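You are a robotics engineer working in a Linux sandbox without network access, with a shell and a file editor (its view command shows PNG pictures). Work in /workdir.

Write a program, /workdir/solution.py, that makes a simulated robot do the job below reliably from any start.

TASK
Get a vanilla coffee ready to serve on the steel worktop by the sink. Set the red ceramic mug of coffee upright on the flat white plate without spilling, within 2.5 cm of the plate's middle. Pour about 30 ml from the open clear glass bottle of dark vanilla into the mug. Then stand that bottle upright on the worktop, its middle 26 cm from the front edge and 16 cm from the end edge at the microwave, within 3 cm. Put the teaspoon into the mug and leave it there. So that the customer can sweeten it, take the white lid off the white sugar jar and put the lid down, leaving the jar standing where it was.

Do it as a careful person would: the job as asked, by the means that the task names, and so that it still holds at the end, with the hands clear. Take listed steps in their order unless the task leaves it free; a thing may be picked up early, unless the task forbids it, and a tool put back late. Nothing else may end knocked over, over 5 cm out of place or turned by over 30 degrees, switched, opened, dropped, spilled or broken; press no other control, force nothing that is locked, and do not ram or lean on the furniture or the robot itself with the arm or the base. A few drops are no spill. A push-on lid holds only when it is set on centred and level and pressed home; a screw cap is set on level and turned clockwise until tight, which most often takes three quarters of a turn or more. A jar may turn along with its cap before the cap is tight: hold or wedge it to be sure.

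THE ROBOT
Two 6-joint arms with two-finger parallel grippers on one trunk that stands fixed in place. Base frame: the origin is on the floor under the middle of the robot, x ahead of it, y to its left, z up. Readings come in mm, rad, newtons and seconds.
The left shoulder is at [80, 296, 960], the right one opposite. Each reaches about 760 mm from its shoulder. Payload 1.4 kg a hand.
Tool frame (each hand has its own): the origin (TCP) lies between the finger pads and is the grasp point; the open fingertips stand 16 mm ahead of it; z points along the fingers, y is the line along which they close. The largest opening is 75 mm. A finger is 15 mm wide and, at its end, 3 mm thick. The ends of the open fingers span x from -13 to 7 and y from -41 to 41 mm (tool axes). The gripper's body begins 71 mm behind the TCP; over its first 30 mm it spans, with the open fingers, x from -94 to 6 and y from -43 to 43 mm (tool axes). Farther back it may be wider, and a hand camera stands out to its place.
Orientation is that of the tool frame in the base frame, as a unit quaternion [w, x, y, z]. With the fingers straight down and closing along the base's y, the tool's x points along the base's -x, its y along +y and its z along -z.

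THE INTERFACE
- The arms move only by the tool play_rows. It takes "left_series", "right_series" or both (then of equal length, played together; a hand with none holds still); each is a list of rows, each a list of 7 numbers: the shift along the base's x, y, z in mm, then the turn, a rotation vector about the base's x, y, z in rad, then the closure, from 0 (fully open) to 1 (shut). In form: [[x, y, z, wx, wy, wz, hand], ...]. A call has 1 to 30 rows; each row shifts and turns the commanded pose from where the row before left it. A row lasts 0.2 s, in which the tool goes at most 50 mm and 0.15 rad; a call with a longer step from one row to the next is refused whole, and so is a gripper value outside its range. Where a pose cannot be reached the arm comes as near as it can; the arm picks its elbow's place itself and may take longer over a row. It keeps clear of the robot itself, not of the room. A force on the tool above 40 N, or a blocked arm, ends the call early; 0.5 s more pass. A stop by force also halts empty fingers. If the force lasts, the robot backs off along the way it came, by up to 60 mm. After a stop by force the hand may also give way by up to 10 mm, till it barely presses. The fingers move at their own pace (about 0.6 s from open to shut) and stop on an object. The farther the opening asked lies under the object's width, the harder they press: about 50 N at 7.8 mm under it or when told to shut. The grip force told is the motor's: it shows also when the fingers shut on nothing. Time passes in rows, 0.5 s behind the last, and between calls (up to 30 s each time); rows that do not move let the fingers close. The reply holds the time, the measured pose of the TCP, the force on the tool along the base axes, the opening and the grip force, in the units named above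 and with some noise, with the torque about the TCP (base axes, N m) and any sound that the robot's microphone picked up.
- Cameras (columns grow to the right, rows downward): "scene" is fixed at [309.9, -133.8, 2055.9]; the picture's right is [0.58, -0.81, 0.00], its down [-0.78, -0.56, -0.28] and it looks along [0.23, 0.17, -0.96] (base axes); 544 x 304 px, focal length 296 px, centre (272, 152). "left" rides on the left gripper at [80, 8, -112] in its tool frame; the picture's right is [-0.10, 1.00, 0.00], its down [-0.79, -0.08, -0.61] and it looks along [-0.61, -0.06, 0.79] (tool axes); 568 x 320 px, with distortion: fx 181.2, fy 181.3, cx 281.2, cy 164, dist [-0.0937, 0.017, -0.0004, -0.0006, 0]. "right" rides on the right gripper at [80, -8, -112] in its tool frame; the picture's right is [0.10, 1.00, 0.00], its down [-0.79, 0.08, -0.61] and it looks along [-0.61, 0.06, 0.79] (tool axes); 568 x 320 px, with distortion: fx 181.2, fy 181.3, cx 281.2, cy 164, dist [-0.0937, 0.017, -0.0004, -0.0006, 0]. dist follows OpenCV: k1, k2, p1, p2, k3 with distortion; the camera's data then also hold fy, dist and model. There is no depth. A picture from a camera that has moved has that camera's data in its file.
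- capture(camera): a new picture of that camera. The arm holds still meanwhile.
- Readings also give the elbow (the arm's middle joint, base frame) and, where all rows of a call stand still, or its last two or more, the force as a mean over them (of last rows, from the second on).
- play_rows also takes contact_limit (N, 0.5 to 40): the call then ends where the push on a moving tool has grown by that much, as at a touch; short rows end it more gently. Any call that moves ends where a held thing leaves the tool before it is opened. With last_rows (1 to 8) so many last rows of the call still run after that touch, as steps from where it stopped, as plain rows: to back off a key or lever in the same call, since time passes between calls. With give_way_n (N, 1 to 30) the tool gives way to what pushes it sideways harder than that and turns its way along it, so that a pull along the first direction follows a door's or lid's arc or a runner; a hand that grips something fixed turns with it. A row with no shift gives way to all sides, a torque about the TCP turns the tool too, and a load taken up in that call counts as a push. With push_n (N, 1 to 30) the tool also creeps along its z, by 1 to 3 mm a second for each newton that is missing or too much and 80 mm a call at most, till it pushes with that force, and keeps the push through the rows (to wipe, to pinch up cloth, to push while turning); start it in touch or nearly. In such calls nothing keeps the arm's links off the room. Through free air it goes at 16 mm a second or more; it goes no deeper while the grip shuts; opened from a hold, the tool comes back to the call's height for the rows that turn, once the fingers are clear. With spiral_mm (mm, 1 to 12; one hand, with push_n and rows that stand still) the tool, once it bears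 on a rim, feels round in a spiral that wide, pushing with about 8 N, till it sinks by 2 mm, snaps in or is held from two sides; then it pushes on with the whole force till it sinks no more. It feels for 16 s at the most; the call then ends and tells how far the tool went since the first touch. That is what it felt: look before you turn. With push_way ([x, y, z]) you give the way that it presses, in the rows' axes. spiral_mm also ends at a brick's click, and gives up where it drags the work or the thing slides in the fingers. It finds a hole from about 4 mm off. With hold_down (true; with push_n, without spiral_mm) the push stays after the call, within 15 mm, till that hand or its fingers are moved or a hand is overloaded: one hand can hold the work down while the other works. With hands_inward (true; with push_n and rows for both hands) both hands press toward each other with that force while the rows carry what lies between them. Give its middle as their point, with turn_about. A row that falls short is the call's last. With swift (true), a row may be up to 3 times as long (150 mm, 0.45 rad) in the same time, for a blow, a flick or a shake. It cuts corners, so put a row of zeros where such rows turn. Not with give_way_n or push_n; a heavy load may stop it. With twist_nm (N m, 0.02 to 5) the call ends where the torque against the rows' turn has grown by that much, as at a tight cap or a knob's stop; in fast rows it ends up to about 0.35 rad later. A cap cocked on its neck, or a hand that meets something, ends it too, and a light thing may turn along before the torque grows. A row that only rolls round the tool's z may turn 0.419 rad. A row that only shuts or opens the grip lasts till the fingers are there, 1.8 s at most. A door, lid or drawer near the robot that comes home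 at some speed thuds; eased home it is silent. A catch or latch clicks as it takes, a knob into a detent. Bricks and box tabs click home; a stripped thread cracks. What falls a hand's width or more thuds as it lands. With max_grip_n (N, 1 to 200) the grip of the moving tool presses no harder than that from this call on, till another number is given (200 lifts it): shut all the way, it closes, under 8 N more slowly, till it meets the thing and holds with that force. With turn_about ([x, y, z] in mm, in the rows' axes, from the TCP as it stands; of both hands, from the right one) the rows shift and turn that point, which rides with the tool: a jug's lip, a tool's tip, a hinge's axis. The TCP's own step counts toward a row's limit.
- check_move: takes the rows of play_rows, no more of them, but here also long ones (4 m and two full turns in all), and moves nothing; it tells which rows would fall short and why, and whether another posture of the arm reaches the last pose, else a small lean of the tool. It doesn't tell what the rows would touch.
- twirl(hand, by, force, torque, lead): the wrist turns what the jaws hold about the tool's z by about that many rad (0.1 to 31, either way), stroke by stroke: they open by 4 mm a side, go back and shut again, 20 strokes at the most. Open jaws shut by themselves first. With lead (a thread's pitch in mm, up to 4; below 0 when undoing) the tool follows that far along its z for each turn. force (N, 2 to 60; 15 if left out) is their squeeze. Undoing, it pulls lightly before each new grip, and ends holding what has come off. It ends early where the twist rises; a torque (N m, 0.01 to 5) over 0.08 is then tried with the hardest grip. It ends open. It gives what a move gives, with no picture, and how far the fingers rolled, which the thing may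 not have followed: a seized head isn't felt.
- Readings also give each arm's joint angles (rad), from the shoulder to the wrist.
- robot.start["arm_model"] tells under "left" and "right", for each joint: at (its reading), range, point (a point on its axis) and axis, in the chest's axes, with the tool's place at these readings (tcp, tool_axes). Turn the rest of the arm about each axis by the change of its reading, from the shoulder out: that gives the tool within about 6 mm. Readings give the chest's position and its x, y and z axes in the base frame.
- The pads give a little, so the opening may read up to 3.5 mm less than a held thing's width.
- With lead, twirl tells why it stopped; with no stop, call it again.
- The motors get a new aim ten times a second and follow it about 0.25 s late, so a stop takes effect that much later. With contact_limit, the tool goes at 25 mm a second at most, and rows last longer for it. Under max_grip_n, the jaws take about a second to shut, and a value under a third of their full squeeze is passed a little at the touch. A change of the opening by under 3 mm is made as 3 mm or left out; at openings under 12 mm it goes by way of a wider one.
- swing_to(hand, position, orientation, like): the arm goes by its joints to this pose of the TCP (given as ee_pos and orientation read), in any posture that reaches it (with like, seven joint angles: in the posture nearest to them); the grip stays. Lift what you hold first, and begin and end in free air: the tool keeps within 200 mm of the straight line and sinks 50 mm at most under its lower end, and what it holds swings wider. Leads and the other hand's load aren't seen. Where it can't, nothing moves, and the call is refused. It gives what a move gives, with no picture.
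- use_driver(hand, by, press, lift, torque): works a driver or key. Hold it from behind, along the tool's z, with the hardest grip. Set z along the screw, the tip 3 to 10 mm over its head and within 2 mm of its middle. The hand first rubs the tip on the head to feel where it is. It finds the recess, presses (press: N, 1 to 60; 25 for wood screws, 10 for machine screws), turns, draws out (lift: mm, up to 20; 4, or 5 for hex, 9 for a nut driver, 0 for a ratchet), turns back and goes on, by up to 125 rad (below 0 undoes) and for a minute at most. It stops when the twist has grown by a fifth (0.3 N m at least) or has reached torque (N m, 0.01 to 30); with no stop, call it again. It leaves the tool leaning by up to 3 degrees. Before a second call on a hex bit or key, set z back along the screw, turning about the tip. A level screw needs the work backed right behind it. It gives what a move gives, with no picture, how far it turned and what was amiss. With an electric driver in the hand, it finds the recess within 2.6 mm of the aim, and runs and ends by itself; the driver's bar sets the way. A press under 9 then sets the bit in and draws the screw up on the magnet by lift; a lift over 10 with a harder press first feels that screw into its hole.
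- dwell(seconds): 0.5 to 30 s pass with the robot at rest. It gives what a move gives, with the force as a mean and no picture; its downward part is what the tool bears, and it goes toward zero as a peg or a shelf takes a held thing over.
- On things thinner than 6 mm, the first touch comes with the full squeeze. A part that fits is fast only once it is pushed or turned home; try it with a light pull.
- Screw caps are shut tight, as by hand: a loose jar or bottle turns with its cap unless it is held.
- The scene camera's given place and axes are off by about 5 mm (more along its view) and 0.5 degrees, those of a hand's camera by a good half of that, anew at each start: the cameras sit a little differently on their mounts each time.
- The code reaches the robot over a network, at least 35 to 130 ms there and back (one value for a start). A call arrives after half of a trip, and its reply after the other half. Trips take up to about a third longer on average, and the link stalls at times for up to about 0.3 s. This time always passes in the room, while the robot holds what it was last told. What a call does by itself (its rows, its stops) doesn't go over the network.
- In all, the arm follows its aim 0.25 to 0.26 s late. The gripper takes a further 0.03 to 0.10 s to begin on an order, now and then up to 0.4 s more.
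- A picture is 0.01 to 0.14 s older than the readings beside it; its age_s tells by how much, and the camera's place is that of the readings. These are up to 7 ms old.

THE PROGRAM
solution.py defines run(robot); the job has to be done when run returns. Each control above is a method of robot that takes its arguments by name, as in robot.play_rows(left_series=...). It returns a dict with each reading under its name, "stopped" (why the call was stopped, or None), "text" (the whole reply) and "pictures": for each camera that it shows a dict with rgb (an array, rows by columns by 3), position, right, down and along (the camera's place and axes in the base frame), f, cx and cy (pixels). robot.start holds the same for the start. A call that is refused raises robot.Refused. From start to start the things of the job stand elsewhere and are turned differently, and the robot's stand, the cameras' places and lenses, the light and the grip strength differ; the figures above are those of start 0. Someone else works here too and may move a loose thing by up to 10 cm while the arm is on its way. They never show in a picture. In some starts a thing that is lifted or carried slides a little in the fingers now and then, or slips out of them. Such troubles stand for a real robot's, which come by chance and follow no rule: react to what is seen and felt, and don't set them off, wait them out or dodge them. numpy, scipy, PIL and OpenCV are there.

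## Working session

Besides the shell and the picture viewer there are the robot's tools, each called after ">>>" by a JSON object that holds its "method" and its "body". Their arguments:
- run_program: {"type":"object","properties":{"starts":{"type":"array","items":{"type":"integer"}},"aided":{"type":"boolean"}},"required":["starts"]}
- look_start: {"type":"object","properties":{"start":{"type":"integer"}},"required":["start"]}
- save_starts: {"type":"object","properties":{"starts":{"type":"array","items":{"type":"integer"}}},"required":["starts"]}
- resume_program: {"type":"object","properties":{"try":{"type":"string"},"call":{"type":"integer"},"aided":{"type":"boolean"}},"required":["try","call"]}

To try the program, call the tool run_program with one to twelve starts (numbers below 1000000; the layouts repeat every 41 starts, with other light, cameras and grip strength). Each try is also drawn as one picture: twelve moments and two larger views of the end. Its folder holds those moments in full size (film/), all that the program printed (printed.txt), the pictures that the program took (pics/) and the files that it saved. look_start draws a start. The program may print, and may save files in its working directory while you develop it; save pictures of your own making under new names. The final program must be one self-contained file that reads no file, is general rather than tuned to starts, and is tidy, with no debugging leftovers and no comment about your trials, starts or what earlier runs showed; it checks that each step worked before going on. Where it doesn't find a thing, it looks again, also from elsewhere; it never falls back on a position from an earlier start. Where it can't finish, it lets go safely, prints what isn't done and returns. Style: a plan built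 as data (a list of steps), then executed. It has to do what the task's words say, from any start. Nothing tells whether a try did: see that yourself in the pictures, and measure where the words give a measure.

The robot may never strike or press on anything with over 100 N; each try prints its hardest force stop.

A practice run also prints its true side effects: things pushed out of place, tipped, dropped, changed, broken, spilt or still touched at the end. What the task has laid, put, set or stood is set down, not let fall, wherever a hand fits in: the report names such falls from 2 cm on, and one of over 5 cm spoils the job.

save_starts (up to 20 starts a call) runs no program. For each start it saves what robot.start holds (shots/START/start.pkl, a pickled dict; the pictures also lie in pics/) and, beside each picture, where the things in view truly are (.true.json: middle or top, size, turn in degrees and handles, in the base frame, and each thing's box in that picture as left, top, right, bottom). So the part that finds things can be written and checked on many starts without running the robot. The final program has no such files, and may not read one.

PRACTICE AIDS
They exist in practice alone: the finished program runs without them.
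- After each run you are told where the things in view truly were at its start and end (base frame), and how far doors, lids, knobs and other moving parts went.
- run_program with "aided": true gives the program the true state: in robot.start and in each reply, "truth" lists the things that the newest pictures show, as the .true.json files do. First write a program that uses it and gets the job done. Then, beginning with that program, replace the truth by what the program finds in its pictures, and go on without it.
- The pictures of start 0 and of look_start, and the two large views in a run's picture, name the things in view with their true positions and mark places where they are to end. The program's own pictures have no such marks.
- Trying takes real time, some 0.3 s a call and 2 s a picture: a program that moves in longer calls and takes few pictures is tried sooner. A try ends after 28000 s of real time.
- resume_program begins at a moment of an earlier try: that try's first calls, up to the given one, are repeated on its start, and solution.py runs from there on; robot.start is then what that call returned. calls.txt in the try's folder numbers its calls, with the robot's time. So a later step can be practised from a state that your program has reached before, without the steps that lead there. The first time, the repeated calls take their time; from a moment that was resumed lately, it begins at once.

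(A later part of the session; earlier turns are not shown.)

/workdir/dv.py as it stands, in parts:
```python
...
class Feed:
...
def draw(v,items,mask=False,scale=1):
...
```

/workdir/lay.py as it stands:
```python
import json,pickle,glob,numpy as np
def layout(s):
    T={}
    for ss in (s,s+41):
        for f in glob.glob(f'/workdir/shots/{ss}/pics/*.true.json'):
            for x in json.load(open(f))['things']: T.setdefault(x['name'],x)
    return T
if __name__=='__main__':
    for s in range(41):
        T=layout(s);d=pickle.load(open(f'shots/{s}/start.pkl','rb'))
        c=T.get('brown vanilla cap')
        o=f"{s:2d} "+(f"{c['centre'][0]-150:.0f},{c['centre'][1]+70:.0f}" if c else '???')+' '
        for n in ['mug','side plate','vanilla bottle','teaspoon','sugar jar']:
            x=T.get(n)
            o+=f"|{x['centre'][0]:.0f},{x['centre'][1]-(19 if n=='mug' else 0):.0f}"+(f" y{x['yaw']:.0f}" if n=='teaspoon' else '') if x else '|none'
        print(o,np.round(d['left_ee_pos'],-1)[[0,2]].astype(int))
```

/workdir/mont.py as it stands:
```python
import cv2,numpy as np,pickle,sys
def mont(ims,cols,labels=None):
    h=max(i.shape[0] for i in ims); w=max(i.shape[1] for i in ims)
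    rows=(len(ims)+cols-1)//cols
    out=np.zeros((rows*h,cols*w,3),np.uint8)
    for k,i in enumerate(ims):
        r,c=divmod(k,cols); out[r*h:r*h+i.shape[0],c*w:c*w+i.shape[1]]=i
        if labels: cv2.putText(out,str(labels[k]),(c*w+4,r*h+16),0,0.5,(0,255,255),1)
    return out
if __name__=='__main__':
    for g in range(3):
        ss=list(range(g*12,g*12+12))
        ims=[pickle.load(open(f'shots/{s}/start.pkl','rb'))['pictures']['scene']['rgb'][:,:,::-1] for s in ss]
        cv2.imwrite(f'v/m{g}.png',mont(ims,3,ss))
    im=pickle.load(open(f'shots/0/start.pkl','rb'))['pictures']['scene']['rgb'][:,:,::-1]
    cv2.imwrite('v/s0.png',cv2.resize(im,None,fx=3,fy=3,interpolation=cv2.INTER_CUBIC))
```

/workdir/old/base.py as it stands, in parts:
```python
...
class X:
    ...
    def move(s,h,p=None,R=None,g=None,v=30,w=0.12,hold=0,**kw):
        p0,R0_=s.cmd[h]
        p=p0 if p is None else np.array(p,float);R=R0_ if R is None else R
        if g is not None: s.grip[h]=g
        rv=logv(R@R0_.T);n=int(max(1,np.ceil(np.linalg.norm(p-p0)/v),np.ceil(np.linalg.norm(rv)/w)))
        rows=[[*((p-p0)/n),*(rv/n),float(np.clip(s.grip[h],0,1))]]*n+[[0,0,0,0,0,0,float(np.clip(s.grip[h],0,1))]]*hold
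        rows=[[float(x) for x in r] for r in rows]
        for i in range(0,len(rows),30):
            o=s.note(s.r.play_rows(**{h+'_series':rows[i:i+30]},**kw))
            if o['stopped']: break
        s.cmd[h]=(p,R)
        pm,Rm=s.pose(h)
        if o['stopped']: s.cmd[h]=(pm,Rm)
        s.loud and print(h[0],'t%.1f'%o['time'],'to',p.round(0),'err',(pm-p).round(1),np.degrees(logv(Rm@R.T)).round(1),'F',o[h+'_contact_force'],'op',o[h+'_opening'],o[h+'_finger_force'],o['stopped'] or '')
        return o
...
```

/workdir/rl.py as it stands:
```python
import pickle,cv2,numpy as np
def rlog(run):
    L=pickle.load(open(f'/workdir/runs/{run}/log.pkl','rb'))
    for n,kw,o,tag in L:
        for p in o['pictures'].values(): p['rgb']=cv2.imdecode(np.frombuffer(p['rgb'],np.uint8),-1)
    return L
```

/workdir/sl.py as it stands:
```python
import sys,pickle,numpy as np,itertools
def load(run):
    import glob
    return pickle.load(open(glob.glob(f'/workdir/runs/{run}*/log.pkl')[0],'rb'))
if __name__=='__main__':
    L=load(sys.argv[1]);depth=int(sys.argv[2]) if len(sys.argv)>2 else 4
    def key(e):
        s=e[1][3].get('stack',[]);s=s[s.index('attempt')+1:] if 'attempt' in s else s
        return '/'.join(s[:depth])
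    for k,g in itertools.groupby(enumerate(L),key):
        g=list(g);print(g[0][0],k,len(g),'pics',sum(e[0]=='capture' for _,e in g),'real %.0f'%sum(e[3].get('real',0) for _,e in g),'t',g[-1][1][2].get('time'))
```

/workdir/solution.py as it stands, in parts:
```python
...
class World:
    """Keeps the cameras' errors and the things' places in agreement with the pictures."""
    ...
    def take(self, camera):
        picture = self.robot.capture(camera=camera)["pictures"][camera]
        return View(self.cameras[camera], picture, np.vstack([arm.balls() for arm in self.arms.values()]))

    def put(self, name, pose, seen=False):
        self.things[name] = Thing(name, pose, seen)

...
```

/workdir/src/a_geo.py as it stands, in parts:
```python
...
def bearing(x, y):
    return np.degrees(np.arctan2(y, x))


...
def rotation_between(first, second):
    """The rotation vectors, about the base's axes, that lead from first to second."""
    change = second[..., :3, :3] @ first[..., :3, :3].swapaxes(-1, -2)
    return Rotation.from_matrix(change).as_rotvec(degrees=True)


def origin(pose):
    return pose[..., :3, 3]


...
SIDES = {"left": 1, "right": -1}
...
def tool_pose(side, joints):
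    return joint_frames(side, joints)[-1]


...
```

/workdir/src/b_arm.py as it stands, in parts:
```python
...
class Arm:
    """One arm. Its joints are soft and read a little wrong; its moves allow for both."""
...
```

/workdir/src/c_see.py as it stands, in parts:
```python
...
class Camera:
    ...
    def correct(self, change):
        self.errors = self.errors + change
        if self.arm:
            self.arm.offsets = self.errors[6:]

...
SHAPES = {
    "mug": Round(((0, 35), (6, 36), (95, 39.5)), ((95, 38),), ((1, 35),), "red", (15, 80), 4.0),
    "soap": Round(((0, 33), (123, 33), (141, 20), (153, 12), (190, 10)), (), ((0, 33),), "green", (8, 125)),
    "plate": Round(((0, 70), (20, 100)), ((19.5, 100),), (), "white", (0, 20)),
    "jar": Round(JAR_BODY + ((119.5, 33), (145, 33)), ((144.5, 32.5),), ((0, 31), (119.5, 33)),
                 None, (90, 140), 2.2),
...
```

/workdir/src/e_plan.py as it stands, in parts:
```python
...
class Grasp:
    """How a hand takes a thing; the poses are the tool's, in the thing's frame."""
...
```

```bash
cd /workdir; cat > tr.py <<'EOF'
"""trace of calls: python tr.py RUN a b"""
from dv import *
from sl import load
def trace(L,a,b):
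    for i,(n,kw,o,t) in list(enumerate(L))[a:b]:
        s=t.get('stack',[]);s=s[s.index('attempt')+2:-1] if 'attempt' in s else s
        s='/'.join(x[:7] for x in s if x not in('follow','glide','slide','stand','holding','call','play'))
        if n=='capture': print(i,s,kw['camera']);continue
        if 'side' not in t: continue
        sd=t['side'];A=Arm.__new__(Arm);A.side=sd;A.readings=o;A.offsets=t['offsets']
        T=tool_pose(sd,t['target']);P=A.pose;C=tool_pose(sd,t['aim']+t['offsets'])
        print(i,s,sd[0],len(kw[sd+'_series']),'P',origin(P).round(),'miss',(origin(P)-origin(T)).round(),rotation_between(T,P).round(),'cmd-P',(origin(C)-origin(P)).round(),'op %.1f'%A.opening,'F',np.round(o[sd+'_contact_force']),'pull',t['pull'],'STOP' if o['stopped'] else '')
if __name__=='__main__': trace(load(sys.argv[1]),int(sys.argv[2]),int(sys.argv[3]))
EOF
python tr.py 017 16 126
```

```text
16 pick/close_o/grip l 2 P [ 231.  334. 1173.] miss [3. 9. 8.] [ 5. -1. -1.] cmd-P [ 0. -0. -1.] op 30.9 F [1. 2. 2.] pull 0.0 
17 pick/close_o/travel/proceed l 16 P [ 477.   26. 1113.] miss [-2.  5. -0.] [ 0.  1. -0.] cmd-P [ 2. -5.  0.] op 30.9 F [-5.  3. -1.] pull 0.0 
18 pick/close_o/travel/proceed/glance left
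19 pick/close_o/travel/proceed l 5 P [ 466.  -59. 1084.] miss [-2.  4.  1.] [ 0.  1. -0.] cmd-P [ 2. -4. -1.] op 30.9 F [-8.  8. -6.] pull 0.0 
20 pick/close_o/travel/proceed/glance left
21 pick/close_o/travel/proceed l 5 P [ 440. -133. 1053.] miss [-3.  3. -0.] [ 0.  0. -0.] cmd-P [ 3. -3.  0.] op 30.9 F [-5.  6. -3.] pull 0.0 
22 pick/close_o/travel/proceed/settle l 3 P [ 445. -137. 1057.] miss [ 2. -1.  4.] [-0. -0.  0.] cmd-P [ 1. -2. -4.] op 30.9 F [-7.  9. -5.] pull 0.0 
23 pick/close_o/travel/proceed/settle l 3 P [ 445. -137. 1054.] miss [ 2. -0.  1.] [-0. -0.  0.] cmd-P [-1. -2. -5.] op 30.9 F [ 0. -1.  2.] pull 0.0 
24 pick/close_o/travel/proceed/settle l 3 P [ 444. -138. 1052.] miss [ 1. -1. -1.] [-0. -0. -0.] cmd-P [-1. -1. -4.] op 30.9 F [-0.  1.  1.] pull 0.0 
25 pick/close_o/travel/proceed/glance left
26 pick/close_o/shift_t l 5 P [ 450. -145. 1033.] miss [-2.  2. -3.] [0. 0. 0.] cmd-P [ 1. -4. -2.] op 30.9 F [-2.  4. -1.] pull 0.0 
27 pick/close_o/settle l 3 P [ 454. -149. 1037.] miss [ 1. -2.  1.] [-0. -0.  0.] cmd-P [-0. -2. -3.] op 30.9 F [-4.  6. -2.] pull 0.0 
28 pick/close_o/settle l 3 P [ 454. -149. 1036.] miss [ 2. -2.  0.] [-0. -0.  0.] cmd-P [-2. -0. -3.] op 30.9 F [ 2. -1.  2.] pull 0.0 
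29 pick/close_o/settle l 3 P [ 453. -147. 1031.] miss [ 0. -0. -6.] [ 0.  0. -0.] cmd-P [-2. -0.  3.] op 30.9 F [ 5. -5.  2.] pull 0.0 
30 pick/close_o/shift_t l 5 P [ 460. -155. 1018.] miss [-3.  3.  0.] [ 0.  0. -0.] cmd-P [ 1. -3. -3.] op 30.9 F [-3.  3.  0.] pull 0.0 
31 pick/close_o/settle l 3 P [ 465. -160. 1020.] miss [ 2. -2.  2.] [-0. -0. -0.] cmd-P [-1. -1. -6.] op 30.9 F [ 1. -1.  2.] pull 0.0 
32 pick/close_o/settle l 3 P [ 463. -159. 1017.] miss [ 0. -1. -1.] [-0. -0. -0.] cmd-P [-1. -0. -5.] op 30.9 F [0. 0. 0.] pull 0.0 
33 pick/close_o/shift_t l 5 P [ 471. -168.  998.] miss [-2.  1. -2.] [0. 0. 0.] cmd-P [ 2. -2. -4.] op 31.0 F [-10.  10.  -2.] pull 0.0 
34 pick/close_o/settle l 3 P [ 473. -171. 1000.] miss [-0. -1.  0.] [ 0. -0. -0.] cmd-P [ 2. -1. -4.] op 30.9 F [ 2. -2.  1.] pull 0.0 
35 pick/close_o/grip l 2 P [ 474. -170. 1000.] miss [ 1. -1.  1.] [-0. -0.  0.] cmd-P [ 0. -2. -4.] op 9.9 F [-1.  2. -0.] pull 0.0 
36 pick/bear l 6 P [ 476. -171. 1003.] miss [ 3. -2.  4.] [-1. -1. -0.] cmd-P [ 8. -8. 32.] op 8.5 F [-3.  3. -2.] pull 4.0 
37 pick/shift_t l 7 P [ 480. -178. 1053.] miss [ 7. -9. 25.] [-4. -3. -0.] cmd-P [ 3. -0. 11.] op 0.0 F [-0. -0.  0.] pull 4.0 STOP
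38 park/let_go/relax l 3 P [ 480. -178. 1053.] miss [0. 0. 0.] [0. 0. 0.] cmd-P [0. 0. 0.] op 0.0 F [ 0. -1.  0.] pull 0.0 
39 park/let_go/grip l 2 P [ 481. -178. 1052.] miss [ 0. -0. -0.] [-0. -0.  0.] cmd-P [-0.  0.  0.] op 31.0 F [ 3. -4.  3.] pull 0.0 
40 park/let_go/shift_t l 9 P [ 453. -147. 1097.] miss [ 6. -6. -6.] [-0. -0. -0.] cmd-P [-4.  3.  3.] op 31.0 F [ 5. -5.  3.] pull 0.0 
41 park/travel/proceed l 21 P [ 236.  326. 1171.] miss [9. 1. 5.] [ 0. -1. -0.] cmd-P [-5. -0. -4.] op 31.0 F [ 2. -0.  2.] pull 0.0 
42 park/grip l 2 P [ 235.  326. 1168.] miss [8. 1. 2.] [ 0. -1.  0.] cmd-P [-4. -0. -1.] op 74.8 F [ 1. -1.  0.] pull 0.0 
43 look scene
44 look left
45 look right
46 pick/close_o/grip l 2 P [ 235.  326. 1169.] miss [7. 1. 3.] [ 0. -1. -0.] cmd-P [-3.  0. -2.] op 34.2 F [ 0. -0.  0.] pull 0.0 
47 pick/close_o/travel/proceed l 17 P [ 485.  -22. 1106.] miss [ 2.  2. -2.] [ 0. -0. -0.] cmd-P [ 1. -5. -0.] op 34.2 F [-2.  1. -0.] pull 0.0 
48 pick/close_o/travel/proceed/glance left
49 pick/close_o/travel/proceed/glance/look scene
50 pick/close_o/travel/proceed/glance/look left
51 pick/close_o/travel/proceed/glance/look right
52 pick/close_o/travel/proceed l 5 P [ 465. -108. 1082.] miss [3. 1. 1.] [-0. -0. -0.] cmd-P [-1. -4. -4.] op 34.2 F [-4.  4. -2.] pull 0.0 
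53 pick/close_o/travel/proceed/glance left
54 pick/close_o/travel/proceed l 5 P [ 430. -181. 1055.] miss [2. 1. 1.] [-0. -0. -0.] cmd-P [-0. -4. -4.] op 34.2 F [-3.  4. -1.] pull 0.0 
55 pick/close_o/travel/proceed/settle l 3 P [ 428. -183. 1056.] miss [ 0. -0.  1.] [-0. -0. -0.] cmd-P [-0. -4. -6.] op 34.2 F [-2.  3. -0.] pull 0.0 
56 pick/close_o/travel/proceed/glance left
57 pick/close_o/travel/proceed/glance/look scene
58 pick/close_o/travel/proceed/glance/look left
59 pick/close_o/travel/proceed/glance/look right
60 pick/close_o/shift_t l 5 P [ 438. -195. 1036.] miss [-1. -0. -2.] [ 0.  0. -0.] cmd-P [ 0. -4. -2.] op 34.2 F [-4.  6. -1.] pull 0.0 
61 pick/close_o/settle l 3 P [ 439. -198. 1039.] miss [ 0. -3.  0.] [-1. -0.  0.] cmd-P [ 0. -1. -2.] op 34.2 F [-4.  6. -1.] pull 0.0 
62 pick/close_o/settle l 3 P [ 440. -196. 1038.] miss [ 1. -1. -1.] [-0. -0.  0.] cmd-P [-1. -1. -2.] op 34.2 F [-1.  1.  0.] pull 0.0 
63 pick/close_o/settle l 3 P [ 438. -196. 1036.] miss [-0. -1. -2.] [0. 0. 0.] cmd-P [-1. -0.  1.] op 34.2 F [-3.  4. -2.] pull 0.0 
64 pick/close_o/shift_t l 5 P [ 446. -204. 1021.] miss [-2.  2.  1.] [0. 0. 0.] cmd-P [ 1. -3. -3.] op 34.2 F [-3.  5. -1.] pull 0.0 
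65 pick/close_o/settle l 3 P [ 447. -208. 1022.] miss [-1. -1.  2.] [-0. -0. -0.] cmd-P [ 2. -2. -5.] op 34.2 F [-6.  8. -2.] pull 0.0 
66 pick/close_o/settle l 3 P [ 448. -208. 1022.] miss [-0. -1.  2.] [-0. -0. -0.] cmd-P [ 2. -1. -7.] op 34.2 F [-3.  4.  0.] pull 0.0 
67 pick/close_o/settle l 3 P [ 449. -208. 1020.] miss [ 1. -1. -0.] [-0. -0. -0.] cmd-P [ 1.  0. -7.] op 34.2 F [-1.  1.  1.] pull 0.0 
68 pick/close_o/shift_t l 5 P [ 457. -217. 1000.] miss [-1.  1. -2.] [ 0.  0. -0.] cmd-P [ 3. -2. -5.] op 34.2 F [-5.  5. -0.] pull 0.0 
69 pick/close_o/settle l 3 P [ 457. -218. 1001.] miss [-0.  0. -1.] [ 0.  0. -0.] cmd-P [ 3. -2. -4.] op 34.2 F [-5.  7. -2.] pull 0.0 
70 pick/close_o/grip l 2 P [ 460. -218. 1002.] miss [2. 0. 0.] [0. 0. 0.] cmd-P [ 1. -2. -6.] op 15.1 F [-4.  4.  0.] pull 0.0 
71 pick/bear l 6 P [ 460. -220. 1007.] miss [ 3. -1.  5.] [-1. -0.  0.] cmd-P [ 8. -8. 35.] op 12.2 F [-3.  4. -4.] pull 4.0 
72 pick/shift_t l 6 P [ 460. -221. 1029.] miss [ 2. -2. -1.] [-0. -0.  0.] cmd-P [ 8. -6. 41.] op 12.2 F [-11.  14.  -9.] pull 4.0 
73 set_dow/carry/proceed l 14 P [ 537. -131. 1069.] miss [-17. -53.  31.] [-4. -5. -1.] cmd-P [30. 46.  9.] op 0.0 F [ 1.  0. -0.] pull 4.0 STOP
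74 park/let_go/relax l 3 P [ 537. -131. 1069.] miss [0. 0. 0.] [0. 0. 0.] cmd-P [0. 0. 0.] op 0.0 F [ 0.  0. -0.] pull 0.0 
75 park/let_go/grip l 2 P [ 537. -131. 1069.] miss [0. 0. 0.] [0. 0. 0.] cmd-P [0. 0. 0.] op 34.0 F [-1.  1. -1.] pull 0.0 
76 park/let_go/shift_t l 9 P [ 510. -100. 1112.] miss [ 8. -6. -6.] [0. 0. 0.] cmd-P [-4.  4.  2.] op 34.0 F [ 5. -4.  2.] pull 0.0 
77 park/travel/proceed l 20 P [ 234.  330. 1172.] miss [6. 5. 6.] [ 1. -0.  0.] cmd-P [-3. -2. -3.] op 34.0 F [ 1. -1.  2.] pull 0.0 
78 park/grip l 2 P [ 233.  329. 1170.] miss [6. 4. 4.] [ 0. -0.  0.] cmd-P [-2. -2. -2.] op 74.8 F [0. 1. 2.] pull 0.0 
79 look scene
80 look left
81 look right
82 pick/close_o/grip l 2 P [ 234.  329. 1169.] miss [6. 4. 3.] [0. 0. 0.] cmd-P [-3. -2. -1.] op 34.4 F [ 0. -1. -2.] pull 0.0 
83 pick/close_o/travel/proceed l 17 P [ 506.   16. 1105.] miss [ 3.  3. -3.] [1. 1. 0.] cmd-P [ 2. -4.  0.] op 34.4 F [-6.  4. -4.] pull 0.0 
84 pick/close_o/travel/proceed/glance left
85 pick/close_o/travel/proceed l 5 P [ 496.  -71. 1081.] miss [ 4.  2. -1.] [1. 0. 0.] cmd-P [ 0. -4. -3.] op 34.4 F [ 2. -2.  1.] pull 0.0 
86 pick/close_o/travel/proceed/glance left
87 pick/close_o/travel/proceed/glance/look scene
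88 pick/close_o/travel/proceed/glance/look left
89 pick/close_o/travel/proceed/glance/look right
90 pick/close_o/travel/proceed l 5 P [ 470. -145. 1052.] miss [ 4.  4. -2.] [ 1.  0. -0.] cmd-P [ 0. -6. -3.] op 34.4 F [-3.  4. -1.] pull 0.0 
91 pick/close_o/travel/proceed/settle l 3 P [ 467. -151. 1056.] miss [ 1. -3.  2.] [ 0. -0. -0.] cmd-P [-1. -3. -4.] op 34.4 F [0. 1. 1.] pull 0.0 
92 pick/close_o/travel/proceed/settle l 3 P [ 467. -151. 1049.] miss [ 0. -2. -5.] [ 0. -0. -0.] cmd-P [-2. -1.  1.] op 34.4 F [ 5. -5.  2.] pull 0.0 
93 pick/close_o/travel/proceed/settle l 3 P [ 467. -150. 1049.] miss [ 1. -2. -5.] [-0.  0.  0.] cmd-P [-2.  0.  6.] op 34.4 F [ 2. -2. -2.] pull 0.0 
94 pick/close_o/travel/proceed/glance left
95 pick/close_o/shift_t l 5 P [ 476. -157. 1043.] miss [-4.  1.  3.] [-0.  0.  0.] cmd-P [ 2. -2. -2.] op 34.4 F [-9.  9. -3.] pull 0.0 
96 pick/close_o/settle l 3 P [ 480. -158. 1039.] miss [ 0. -0. -1.] [-0.  0.  0.] cmd-P [ 2. -2. -1.] op 34.4 F [-6.  4. -2.] pull 0.0 
97 pick/close_o/shift_t l 5 P [ 490. -169. 1020.] miss [ 0.  1. -1.] [-0.  0.  0.] cmd-P [ 2. -3. -2.] op 34.4 F [-5.  5. -1.] pull 0.0 
98 pick/close_o/shift_t l 5 P [ 500. -179. 1002.] miss [-0.  1. -1.] [-0.  0.  0.] cmd-P [ 2. -3. -2.] op 34.4 F [-1.  1.  0.] pull 0.0 
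99 pick/close_o/grip l 2 P [ 501. -179. 1003.] miss [1. 1. 0.] [-0.  0.  0.] cmd-P [ 2. -3. -3.] op 12.3 F [-3.  2.  0.] pull 0.0 
100 pick/bear l 6 P [ 502. -181. 1008.] miss [ 2. -1.  6.] [-1. -1.  0.] cmd-P [ 9. -8. 38.] op 9.7 F [-4.  3. -5.] pull 4.0 
101 pick/shift_t l 6 P [ 502. -181. 1034.] miss [ 2. -1.  3.] [-1. -0.  0.] cmd-P [ 7. -7. 40.] op 9.2 F [-5.  5. -7.] pull 4.0 
102 set_dow/carry/proceed l 11 P [ 566.  -81. 1025.] miss [  4.  -3. -12.] [-0.  1.  0.] cmd-P [ 7. -4. 55.] op 9.2 F [ 4. -4. -3.] pull 4.0 
103 set_dow/carry/proceed/settle l 3 P [ 564.  -77. 1040.] miss [2. 1. 2.] [-0. -0.  0.] cmd-P [ 5. -4. 53.] op 9.1 F [ 4. -4. -5.] pull 4.0 
104 set_dow/carry/proceed/glance left
105 set_dow/carry/proceed/glance/look scene
106 set_dow/carry/proceed/glance/look left
107 set_dow/carry/proceed/glance/look right
108 set_dow/carry/proceed l 9 P [ 611.    4. 1048.] miss [-2. -1.  5.] [-0. -1. -0.] cmd-P [ 8. -2. 50.] op 9.1 F [-3.  0. -6.] pull 4.0 
109 set_dow/carry/proceed/glance left
110 set_dow/carry/proceed/glance/look scene
111 set_dow/carry/proceed/glance/look left
112 set_dow/carry/proceed/glance/look right
113 set_dow/carry/proceed l 8 P [ 620.   86. 1036.] miss [-0. -1. -0.] [ 0. -0.  0.] cmd-P [ 8. -2. 51.] op 9.1 F [ 4. -1. -4.] pull 4.0 
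114 set_dow/carry/proceed/glance left
115 set_dow/carry/proceed/glance/look scene
116 set_dow/carry/proceed/glance/look left
117 set_dow/carry/proceed/glance/look right
118 set_dow/touch_d/shift_t l 7 P [ 621.   86. 1016.] miss [0. 0. 8.] [ 0. -1.  0.] cmd-P [ 9. -3. 43.] op 9.1 F [ 6. -2. -1.] pull 4.0 
119 set_dow/touch_d/bear l 6 P [ 621.   87. 1014.] miss [0. 1. 6.] [ 0. -1.  0.] cmd-P [-2. -0.  3.] op 9.1 F [ 6. -2.  1.] pull 0.0 
120 set_dow/touch_d/shift_t l 3 P [ 620.   87. 1014.] miss [-0.  1. 10.] [ 0. -1. -0.] cmd-P [-1. -0. -1.] op 9.1 F [ 6. -2.  4.] pull 0.0 
121 set_dow/let_go/relax l 3 P [ 620.   87. 1014.] miss [-0.  0. -0.] [0. 0. 0.] cmd-P [ 0. -0.  0.] op 9.1 F [-5.  1. -2.] pull 0.0 
122 set_dow/let_go/grip l 2 P [ 621.   87. 1015.] miss [ 1. -0.  1.] [-0. -0. -0.] cmd-P [-1.  0. -1.] op 34.1 F [ 2. -0.  1.] pull 0.0 
123 set_dow/let_go/shift_t l 10 P [ 591.  118. 1074.] miss [ 3. -0.  5.] [ 0. -1.  0.] cmd-P [-5.  1.  4.] op 34.1 F [ 4. -1.  1.] pull 0.0 
124 park/travel/proceed l 16 P [ 230.  326. 1170.] miss [2. 1. 5.] [ 1. -2. -1.] cmd-P [-4. -2. -4.] op 34.1 F [ 2. -1.  4.] pull 0.0 
125 park/grip l 2 P [ 228.  325. 1169.] miss [-0.  0.  4.] [ 1. -1. -1.] cmd-P [-2. -1. -3.] op 74.7 F [0. 1. 2.] pull 0.0 
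```

```bash
cd /workdir; cat > pv.py <<'EOF'
"""pictures of a run with the world's overlay: python pv.py RUN cols scale idx..."""
from dv import *
import glob
def rl2(run): return rlog(glob.glob(f'/workdir/runs/{run}*/log.pkl')[0].split('/')[-2])
def state(L,i):
    """world and view as they were at call i (a capture)"""
    rd=dict(L[0][2]);arms={s:Arm(None,s,rd) for s in SIDES};f=Feed();w=World(f,arms)
    for n,kw,o,t in L[1:i+1]:
        if n!='capture': rd.update(o)
    n,kw,o,t=L[i]
    for k,c in w.cameras.items(): c.correct(t['errors'][k])
    for s,a in arms.items():
        d=t['arms'][s];a.held=d['held'];a.grasp=None if d['grasp'] is None else Grasp(d['grasp'],None,None,0,(0,99),0)
    w.corner=t['corner']
    for k,(p,s) in t['things'].items(): w.put(k,p,s)
    f.o=o
    return w,(w.take(kw['camera']) if n=='capture' else None)
def overlay(L,i,scale=1,plain=False):
    w,v=state(L,i);items=[(t.shape,t.pose) for t in w.things.values()]+[(SHAPES[a.held],a.held_pose) for a in w.arms.values() if a.held]
    return np.ascontiguousarray(draw(v,[] if plain else items,scale=scale))
if __name__=='__main__':
    L=rl2(sys.argv[1]);ix=[int(x) for x in sys.argv[4:]]
    cv2.imwrite('v/a.png',mont([overlay(L,abs(i),float(sys.argv[3]),i<0) for i in ix],int(sys.argv[2]),ix))
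EOF
python pv.py 017 3 1 25 43 57 58 79 94 104 109 114; python - <<'EOF'
from dv import *
from sl import load
L=load('017');last={}
for i,(n,kw,o,t) in enumerate(L):
    for k,(p,s) in t.get('things',{}).items():
        d=(origin(p).round(0).tolist(),round(bearing(*p[:2,0])),bool(s))
        if last.get(k)!=d: print(i,k,d);last[k]=d
print(L[-1][3]['corner'],L[-1][3]['errors'])
print(L[37][2]['text'][:1500])
EOF
```

```text
16 plate ([639.0, 114.0, 910.0], 0, True)
16 mug ([497.0, -144.0, 910.0], 95, True)
16 soap ([900.0, -103.0, 910.0], 0, True)
16 jar ([447.0, 155.0, 910.0], 0, True)
16 bowl ([855.0, 117.0, 910.0], 0, True)
16 bottle ([739.0, 362.0, 910.0], 0, True)
16 spoon ([484.0, 52.0, 910.0], 36, True)
16 cap ([499.0, 426.0, 910.0], 0, True)
39 mug ([509.0, -158.0, 910.0], 95, False)
46 mug ([479.0, -192.0, 910.0], 85, True)
75 mug ([565.0, -111.0, 910.0], 87, False)
82 mug ([517.0, -154.0, 910.0], 67, True)
122 mug ([639.0, 114.0, 919.0], 68, False)
129 mug ([639.0, 101.0, 919.0], 138, True)
143 mug ([639.0, 101.0, 919.0], 52, True)
240 bottle ([612.0, 336.0, 910.0], -8, False)
247 mug ([639.0, 101.0, 919.0], 137, True)
247 bottle ([616.0, 330.0, 910.0], -8, True)
276 spoon ([412.0, -104.0, 910.0], 88, False)
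283 spoon ([410.0, -102.0, 910.0], 88, True)
327 spoon ([645.0, 107.0, 947.0], 150, False)
392 open jar ([447.0, 155.0, 910.0], 0, False)
401 mug ([639.0, 101.0, 919.0], 57, True)
401 open jar ([450.0, 153.0, 910.0], 0, True)
401 jar ([447.0, 155.0, 910.0], 0, False)
408 lid ([442.0, 286.0, 910.0], 68, False)
415 mug ([639.0, 101.0, 919.0], 137, True)
415 lid ([436.0, 282.0, 910.0], 68, True)
[352. 496.] {'scene': array([-0.2, -0.5, -0. , -1.3,  2. , -1.7]), 'left': array([ 0.1, -0.1,  0. , -1.9,  0.6, -1.2, -0.9, -0.1, -0.8, -1.5,  2.5,  2.9]), 'right': array([ 0. ,  0.1,  0. ,  2.4,  0.4, -3.2,  0. ,  0.7, -1. ,  0.7, -1.3, -3.5])}
time: 60.4
left_ee_pos: [477.0, -173.2, 1040.9]
left_orientation: [0.428, 0.338, 0.808, -0.22]
left_contact_force: [-0.1, -0.1, 0.5]
left_ft_torque: [0.03, 0.01, 0.02]
left_opening: 0.0
left_finger_force: 38.2
left_joint angles: [0.838, 0.785, 0.0, 0.784, 0.567, 1.543, 0.061]
left_elbow: [197.8, 146.9, 1146.8]
right_ee_pos: [227.0, -323.7, 1164.6]
right_orientation: [0.391, 0.043, 0.919, 0.039]
right_contact_force: [0.9, -0.3, -0.3]
right_ft_torque: [0.02, -0.02, -0.02]
right_opening: 75.0
right_finger_force: 0.1
right_joint angles: [-0.422, -0.613, 0.0, 1.574, 1.433, 1.234, -0.197]
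right_elbow: [-60.0, -246.0, 1176.0]
left joints allow a turn about the tool's z of: [2.094, -1.92]
chest position: [0.1, 0.0, 960.2]
chest axes: [[1.0, 0.0, 0.0], [0.0, 1.0, 0.0], [0.0, 0.0, 1.0]]
stopped in row 7 (left hand): the held thing left the tool; the commanded pose is now the measured one
```

View /workdir/v/a.png

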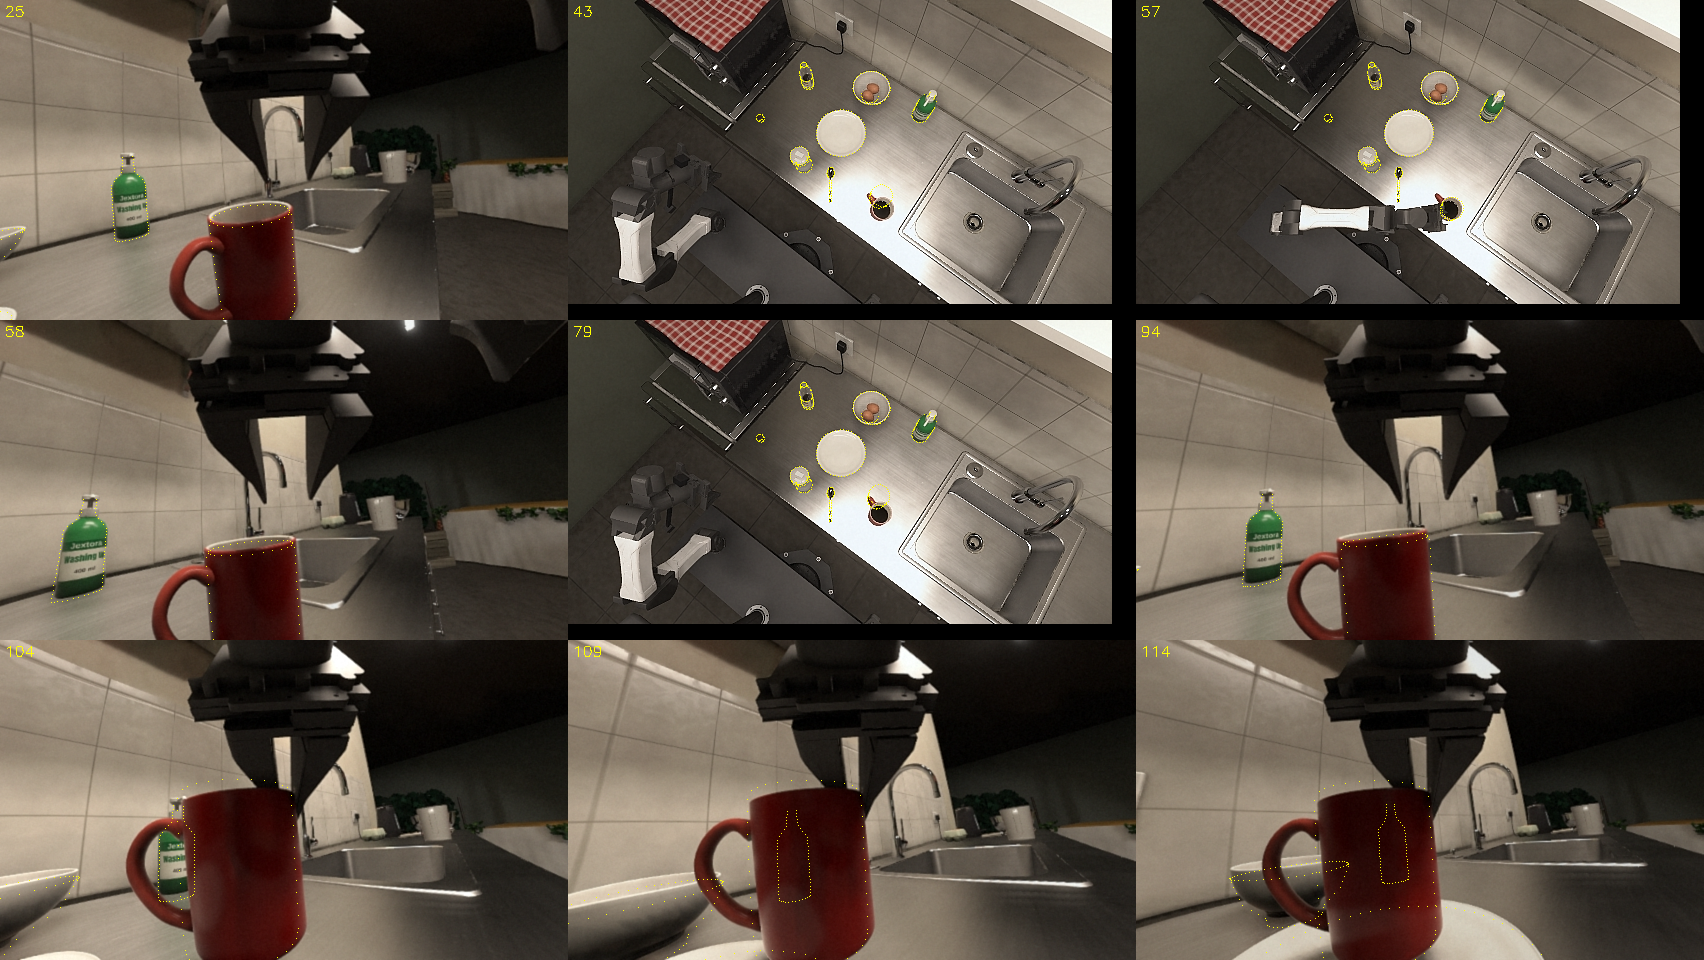

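```bash
cd /workdir; python tr.py 017 129 247 | grep -v -E "glance|take|look " | cut -c1-170; python - <<'EOF'
from dv import *
from sl import load
L=load('017')
print([(i,round(t['tilt'],1),round(t.get('depth',0),1),round(t['poured'],1)) for i,(n,kw,o,t) in enumerate(L) if 'tilt' in t and n=='play_rows'])
EOF
python pv.py 017 3 1 -181 -186 -210 -214 -216 -218 -220 -222 -224
```

```text
129 pick/close_o/grip l 2 P [ 228.  325. 1169.] miss [-0.  0.  3.] [ 1. -1. -1.] cmd-P [-2. -1. -2.] op 74.7 F [-1.  1.  2.] pull 0.0 
130 pick/close_o/travel/proceed l 13 P [ 543.  388. 1108.] miss [-6.  0. 10.] [ 1. -1. -0.] cmd-P [ 3. -0. -3.] op 74.7 F [-4. -1. -2.] pull 0.0 
131 pick/close_o/travel/proceed/settle l 3 P [ 551.  388. 1096.] miss [ 2.  0. -1.] [ 0. -0. -0.] cmd-P [ 2. -1. -2.] op 74.7 F [-4.  0. -1.] pull 0.0 
133 pick/close_o/travel/proceed l 5 P [ 618.  378. 1051.] miss [1. 1. 1.] [ 0. -0. -0.] cmd-P [ 1. -2. -4.] op 74.7 F [4. 2. 3.] pull 0.0 
135 pick/close_o/travel/proceed l 5 P [674. 353. 989.] miss [-1. -0.  2.] [ 0. -0. -0.] cmd-P [ 3. -1. -5.] op 74.7 F [-8.  0.  0.] pull 0.0 
136 pick/close_o/travel/proceed/settle l 3 P [676. 354. 984.] miss [ 2.  0. -3.] [-0. -0.  0.] cmd-P [ 1. -1. -3.] op 74.7 F [-10.  -1.  -1.] pull 0.0 
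137 pick/close_o/travel/proceed/settle l 3 P [676. 354. 984.] miss [ 1.  0. -3.] [-0. -0.  0.] cmd-P [-0. -2.  0.] op 74.7 F [-4. -1. -0.] pull 0.0 
138 pick/close_o/travel/proceed/settle l 3 P [675. 353. 983.] miss [ 0. -1. -4.] [-0.  0.  0.] cmd-P [-1. -1.  4.] op 74.7 F [-2.  0. -2.] pull 0.0 
143 pick/close_o/shift_t l 6 P [698. 354. 993.] miss [-1. -3.  6.] [-0. -1.  0.] cmd-P [ 0.  1. -6.] op 74.7 F [-11.  -1.  -2.] pull 0.0 
144 pick/close_o/settle l 3 P [699. 358. 989.] miss [1. 0. 1.] [-0. -0. -0.] cmd-P [-0.  1. -7.] op 74.7 F [-7. -1. -1.] pull 0.0 
145 pick/close_o/shift_t l 6 P [721. 359. 984.] miss [ 1. -1.  0.] [-0.  0. -0.] cmd-P [-0.  2. -6.] op 74.7 F [-8. -2. -0.] pull 0.0 
146 pick/close_o/shift_t l 8 P [743. 364. 981.] miss [1. 1. 2.] [ 0. -0.  0.] cmd-P [-1.  1. -8.] op 74.7 F [-9. -2. -0.] pull 0.0 
147 pick/close_o/settle l 3 P [743. 362. 981.] miss [ 1. -1.  1.] [ 0. -0. -0.] cmd-P [-3.  1. -9.] op 74.7 F [1. 0. 1.] pull 0.0 
148 pick/close_o/grip l 2 P [743. 364. 980.] miss [1. 1. 0.] [ 0. -0. -0.] cmd-P [-2. -0. -8.] op 48.3 F [2. 0. 2.] pull 0.0 
149 pick/bear l 4 P [743. 364. 981.] miss [1. 1. 2.] [ 0. -0. -0.] cmd-P [ 3.  1. 13.] op 48.3 F [-3. -1. -1.] pull 1.8 
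150 pick/shift_t l 5 P [741. 363. 994.] miss [-1.  0. -7.] [-0.  1. -0.] cmd-P [ 5.  1. 22.] op 48.3 F [-12.  -1.  -4.] pull 1.8 
151 pick/settle l 3 P [742. 364. 996.] miss [ 1.  1. -5.] [-0.  0. -0.] cmd-P [ 4.  0. 28.] op 48.3 F [-5. -1. -3.] pull 1.8 
152 pick/settle l 3 P [741. 362. 995.] miss [-0. -1. -6.] [-0.  1. -0.] cmd-P [ 4.  1. 34.] op 48.3 F [-7. -1. -4.] pull 1.8 
153 pick/settle l 3 P [ 742.  363. 1000.] miss [ 0.  0. -1.] [ 0.  0. -0.] cmd-P [ 4.  1. 35.] op 48.3 F [12.  1. -1.] pull 1.8 
154 carry/proceed l 14 P [ 653.  264. 1019.] miss [ 1.  3. -1.] [ 0. -0.  0.] cmd-P [ 2. -2. 30.] op 48.3 F [ 1.  2. -4.] pull 1.8 
159 carry/proceed l 9 P [ 618.  232. 1096.] miss [ 1.  1. -5.] [ 0.  0. -0.] cmd-P [ 0. -0. 32.] op 48.3 F [-3.  2. -7.] pull 1.8 
164 carry/proceed l 8 P [ 570.  180. 1142.] miss [ 2.  2. -3.] [ 0.  0. -0.] cmd-P [-2. -0. 27.] op 48.3 F [-3.  2. -6.] pull 1.8 
165 carry/proceed/settle l 3 P [ 568.  178. 1145.] miss [-0. -0. -0.] [ 0. -0.  0.] cmd-P [-2.  0. 27.] op 48.3 F [ 3. -1. -2.] pull 1.8 
170 travel/proceed r 18 P [ 647.  -95. 1176.] miss [-4. -1. -2.] [-0.  1. -0.] cmd-P [4. 1. 2.] op 75.0 F [-8. -0. -3.] pull 0.0 
175 travel/proceed r 5 P [ 672.  -17. 1151.] miss [-3. -2.  1.] [-0.  0.  0.] cmd-P [ 3.  2. -1.] op 75.0 F [-14.  -4.  -5.] pull 0.0 
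180 travel/proceed r 5 P [ 674.   62. 1117.] miss [-2. -1.  3.] [0. 0. 0.] cmd-P [ 2.  1. -3.] op 75.0 F [-14.  -7.  -2.] pull 0.0 
181 travel/proceed/settle r 3 P [ 676.   63. 1116.] miss [0. 0. 1.] [ 0. -0.  0.] cmd-P [ 2.  1. -4.] op 75.0 F [-9. -4. -1.] pull 0.0 
183  l 22 P [ 626.  193. 1064.] miss [-4.  1. 17.] [-1. -1.  1.] cmd-P [ 4. -2.  9.] op 48.3 F [-2.  1. -1.] pull 1.8 
184 settle l 3 P [ 629.  191. 1049.] miss [-1. -1.  3.] [-0. -0.  0.] cmd-P [ 4. -1.  6.] op 48.3 F [ 2. -1.  1.] pull 1.8 
185 settle l 3 P [ 630.  191. 1045.] miss [ 0. -0. -2.] [-0.  0.  0.] cmd-P [ 4. -1.  8.] op 48.3 F [1. 0. 0.] pull 1.8 
186  right
187  l 10 P [ 633.  191. 1043.] miss [ 1. -2. -5.] [-0.  0.  0.] cmd-P [ 4.  0. 11.] op 48.3 F [-4.  2. -2.] pull 1.8 
188  right
189  l 10 P [ 635.  193. 1042.] miss [ 1. -1. -6.] [ 0.  0. -0.] cmd-P [ 4. -0. 13.] op 48.3 F [-2.  1. -3.] pull 1.8 
190  right
191  l 10 P [ 636.  194. 1044.] miss [-0. -2. -6.] [-0.  0.  0.] cmd-P [ 5.  1. 12.] op 48.3 F [-3.  1. -2.] pull 1.8 
192  right
193  l 10 P [ 639.  195. 1044.] miss [-0. -1. -7.] [ 0.  0. -0.] cmd-P [ 5. -0. 13.] op 48.3 F [-2. -0. -2.] pull 1.8 
194  right
195  l 10 P [ 642.  196. 1047.] miss [ 0. -2. -5.] [ 0.  0. -0.] cmd-P [ 4.  1. 12.] op 48.2 F [ 6. -3.  2.] pull 1.8 
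196  right
197  l 10 P [ 644.  196. 1049.] miss [-0. -2. -5.] [ 0.  1. -0.] cmd-P [ 4.  1. 12.] op 48.2 F [-2.  1. -2.] pull 1.8 
198  right
199  l 10 P [ 646.  196. 1050.] miss [-0. -2. -5.] [ 0.  1. -0.] cmd-P [ 4.  1. 12.] op 48.2 F [ 0. -1. -0.] pull 1.8 
200  right
201  l 9 P [ 649.  196. 1044.] miss [ -0.  -3. -12.] [ 0.  1. -0.] cmd-P [ 4.  1. 19.] op 48.2 F [-9.  4. -6.] pull 1.8 
202  right
203  l 9 P [ 650.  196. 1048.] miss [ -1.  -3. -10.] [ 0.  1. -0.] cmd-P [ 5.  2. 17.] op 48.2 F [-2.  1. -1.] pull 1.8 
204  right
205  l 9 P [ 653.  197. 1048.] miss [ -1.  -3. -12.] [ 0.  1. -0.] cmd-P [ 4.  2. 19.] op 48.2 F [-2.  0. -4.] pull 1.8 
206  right
207  l 9 P [ 656.  197. 1050.] miss [  0.  -3. -11.] [ 1.  1. -1.] cmd-P [ 3.  2. 19.] op 48.2 F [ 8. -3.  1.] pull 1.8 
208  right
209  l 9 P [ 658.  196. 1049.] miss [  0.  -3. -15.] [ 0.  1. -0.] cmd-P [ 3.  2. 23.] op 48.2 F [ 6. -2.  0.] pull 1.8 
210  right
211  l 9 P [ 661.  197. 1048.] miss [  0.  -3. -17.] [ 0.  2. -1.] cmd-P [ 3.  2. 25.] op 48.2 F [-8.  4. -6.] pull 1.8 
212  right
213  l 9 P [ 663.  197. 1053.] miss [  1.  -2. -14.] [ 0.  2. -0.] cmd-P [ 2.  1. 23.] op 48.2 F [ 4. -1.  0.] pull 1.8 
214  right
215  l 6 P [ 664.  196. 1053.] miss [  0.  -3. -15.] [ 1.  2. -1.] cmd-P [ 2.  2. 23.] op 48.2 F [ 6. -2. -0.] pull 1.8 
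216  right
217  l 9 P [ 666.  197. 1055.] miss [  1.  -1. -15.] [ 1.  2. -0.] cmd-P [ 2. -0. 23.] op 48.2 F [ 3. -0. -3.] pull 1.8 
218  right
219  l 9 P [ 668.  196. 1055.] miss [  1.  -1. -18.] [ 0.  2. -0.] cmd-P [ 1.  0. 27.] op 48.2 F [ 0. -2. -3.] pull 1.8 
220  right
221  l 6 P [ 669.  195. 1057.] miss [  1.  -2. -17.] [ 1.  2. -0.] cmd-P [ 1.  1. 26.] op 48.2 F [ 4. -1. -1.] pull 1.8 
222  right
223  l 6 P [ 670.  196. 1059.] miss [  2.  -1. -17.] [ 1.  2. -0.] cmd-P [ 1. -0. 26.] op 48.2 F [ 7. -3. -0.] pull 1.8 
224  right
225  l 16 P [ 618.  190. 1055.] miss [ 50.  11. -90.] [ 43.  24. -27.] cmd-P [ 2.  1. 19.] op 47.2 F [-1.  0. -4.] pull 1.8 
226  l 16 P [ 572.  176. 1133.] miss [  4.  -2. -12.] [ 1.  1. -1.] cmd-P [ 1.  0. 19.] op 47.2 F [ 7. -1.  2.] pull 1.8 
227 park/travel/proceed r 23 P [ 233. -326. 1169.] miss [ 5. -1.  3.] [ 0. -0. -0.] cmd-P [-2. -1. -0.] op 75.0 F [-0. -1. -1.] pull 0.0 
228 park/grip r 2 P [ 232. -326. 1168.] miss [ 4. -1.  2.] [ 0.  0. -0.] cmd-P [-1. -1.  0.] op 75.0 F [ 0. -0.  1.] pull 0.0 
232 set_dow/carry/proceed l 18 P [610. 335. 998.] miss [-2. -1.  1.] [0. 0. 0.] cmd-P [7. 1. 8.] op 47.1 F [-1. -1.  2.] pull 1.8 
233 set_dow/settle l 3 P [611. 335. 991.] miss [-1. -1. -6.] [ 0.  1. -0.] cmd-P [ 8.  2. 14.] op 47.1 F [-2. -2. -1.] pull 1.8 
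234 set_dow/settle l 3 P [612. 337. 995.] miss [ 0.  1. -2.] [-0.  0. -0.] cmd-P [ 8.  1. 17.] op 47.1 F [ 2. -0. -1.] pull 1.8 
235 set_dow/settle l 3 P [612. 337. 995.] miss [ 0.  1. -2.] [-0.  0. -0.] cmd-P [ 8.  0. 19.] op 47.1 F [-3.  0. -3.] pull 1.8 
236 set_dow/touch_d/shift_t l 6 P [614. 337. 983.] miss [2. 1. 8.] [-0. -1. -0.] cmd-P [ 6. -0.  9.] op 47.1 F [ 0. -0.  2.] pull 1.8 
237 set_dow/touch_d/bear l 4 P [614. 336. 982.] miss [2. 0. 7.] [ 0. -1. -0.] cmd-P [-1. -0. -9.] op 47.1 F [ 1. -0.  2.] pull 0.0 
238 set_dow/touch_d/shift_t l 3 P [615. 336. 982.] miss [ 3.  0. 11.] [ 0. -1. -0.] cmd-P [ -1.  -0. -13.] op 47.1 F [-0. -0.  3.] pull 0.0 
239 set_dow/let_go/relax l 3 P [615. 337. 982.] miss [-0.  1.  0.] [-0. -0.  0.] cmd-P [ 0. -1. -0.] op 47.1 F [-2.  0. -2.] pull 0.0 
240 set_dow/let_go/grip l 2 P [615. 337. 982.] miss [-0.  1.  0.] [-0. -0.  0.] cmd-P [ 0. -1. -0.] op 75.0 F [-1. -0. -2.] pull 0.0 
241 set_dow/let_go/shift_t l 9 P [554. 337. 991.] miss [ 4. -0. -2.] [-0.  0.  0.] cmd-P [-2.  0.  0.] op 75.0 F [ 4. -0.  0.] pull 0.0 
242 park/travel/proceed l 15 P [ 235.  328. 1167.] miss [7. 3. 1.] [ 0. -0.  0.] cmd-P [-4. -2. -0.] op 75.0 F [ 2. -2. -3.] pull 0.0 
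243 park/grip l 2 P [ 235.  328. 1167.] miss [7. 3. 1.] [ 0. -0.  0.] cmd-P [-3. -2. -1.] op 75.0 F [ 1.  0. -2.] pull 0.0 
[(183, 58, 0, 0.0), (184, 58, 0, 0.0), (185, 58, 0, 0.0), (187, 60, np.float64(54.8), np.float64(0.0)), (189, 62, np.float64(54.6), np.float64(0.7)), (191, 64, np.float64(54.6), np.float64(0.7)), (193, 66, np.float64(54.8), np.float64(0.0)), (195, 68, np.float64(58.2), np.float64(-12.1)), (197, 70, np.float64(55.0), np.float64(-0.7)), (199, 72, np.float64(54.8), np.float64(0.0)), (201, 74, np.float64(54.6), np.float64(0.7)), (203, 76, np.float64(54.4), np.float64(1.4)), (205, 78, np.float64(54.4), np.float64(1.4)), (207, 80, np.float64(54.4), np.float64(1.4)), (209, 82, np.float64(54.4), np.float64(1.4)), (211, 84, np.float64(54.4), np.float64(1.4)), (213, 86, np.float64(54.4), np.float64(1.4)), (215, np.float64(87.2), np.float64(54.2), np.float64(2.2)), (217, np.float64(89.2), np.float64(58.2), np.float64(-12.1)), (219, np.float64(91.2), np.float64(54.4), np.float64(1.4)), (221, np.float64(92.4), np.float64(53.4), np.float64(5.0)), (223, np.float64(93.6), np.float64(52.4), np.float64(8.6)), (225, np.float64(93.6), np.float64(48.4), np.float64(23.1)), (226, np.float64(93.6), np.float64(48.4), np.float64(23.1))]Traceback (most recent call last):
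  File "/workdir/pv.py", line 23, in <module>
    cv2.imwrite('v/a.png',mont([overlay(L,abs(i),float(sys.argv[3]),i<0) for i in ix],int(sys.argv[2]),ix))
                                ~~~~~~~^^^^^^^^^^^^^^^^^^^^^^^^^^^^^^^^^
  File "/workdir/pv.py", line 20, in overlay
    return np.ascontiguousarray(draw(v,[] if plain else items,scale=scale))
                                ~~~~^^^^^^^^^^^^^^^^^^^^^^^^^^^^^^^^^^^^^^
  File "/workdir/dv.py", line 23, in draw
    im=v.rgb[:,:,::-1].astype(np.uint8).copy()
       ^^^^^
AttributeError: 'NoneType' object has no attribute 'rgb'
```

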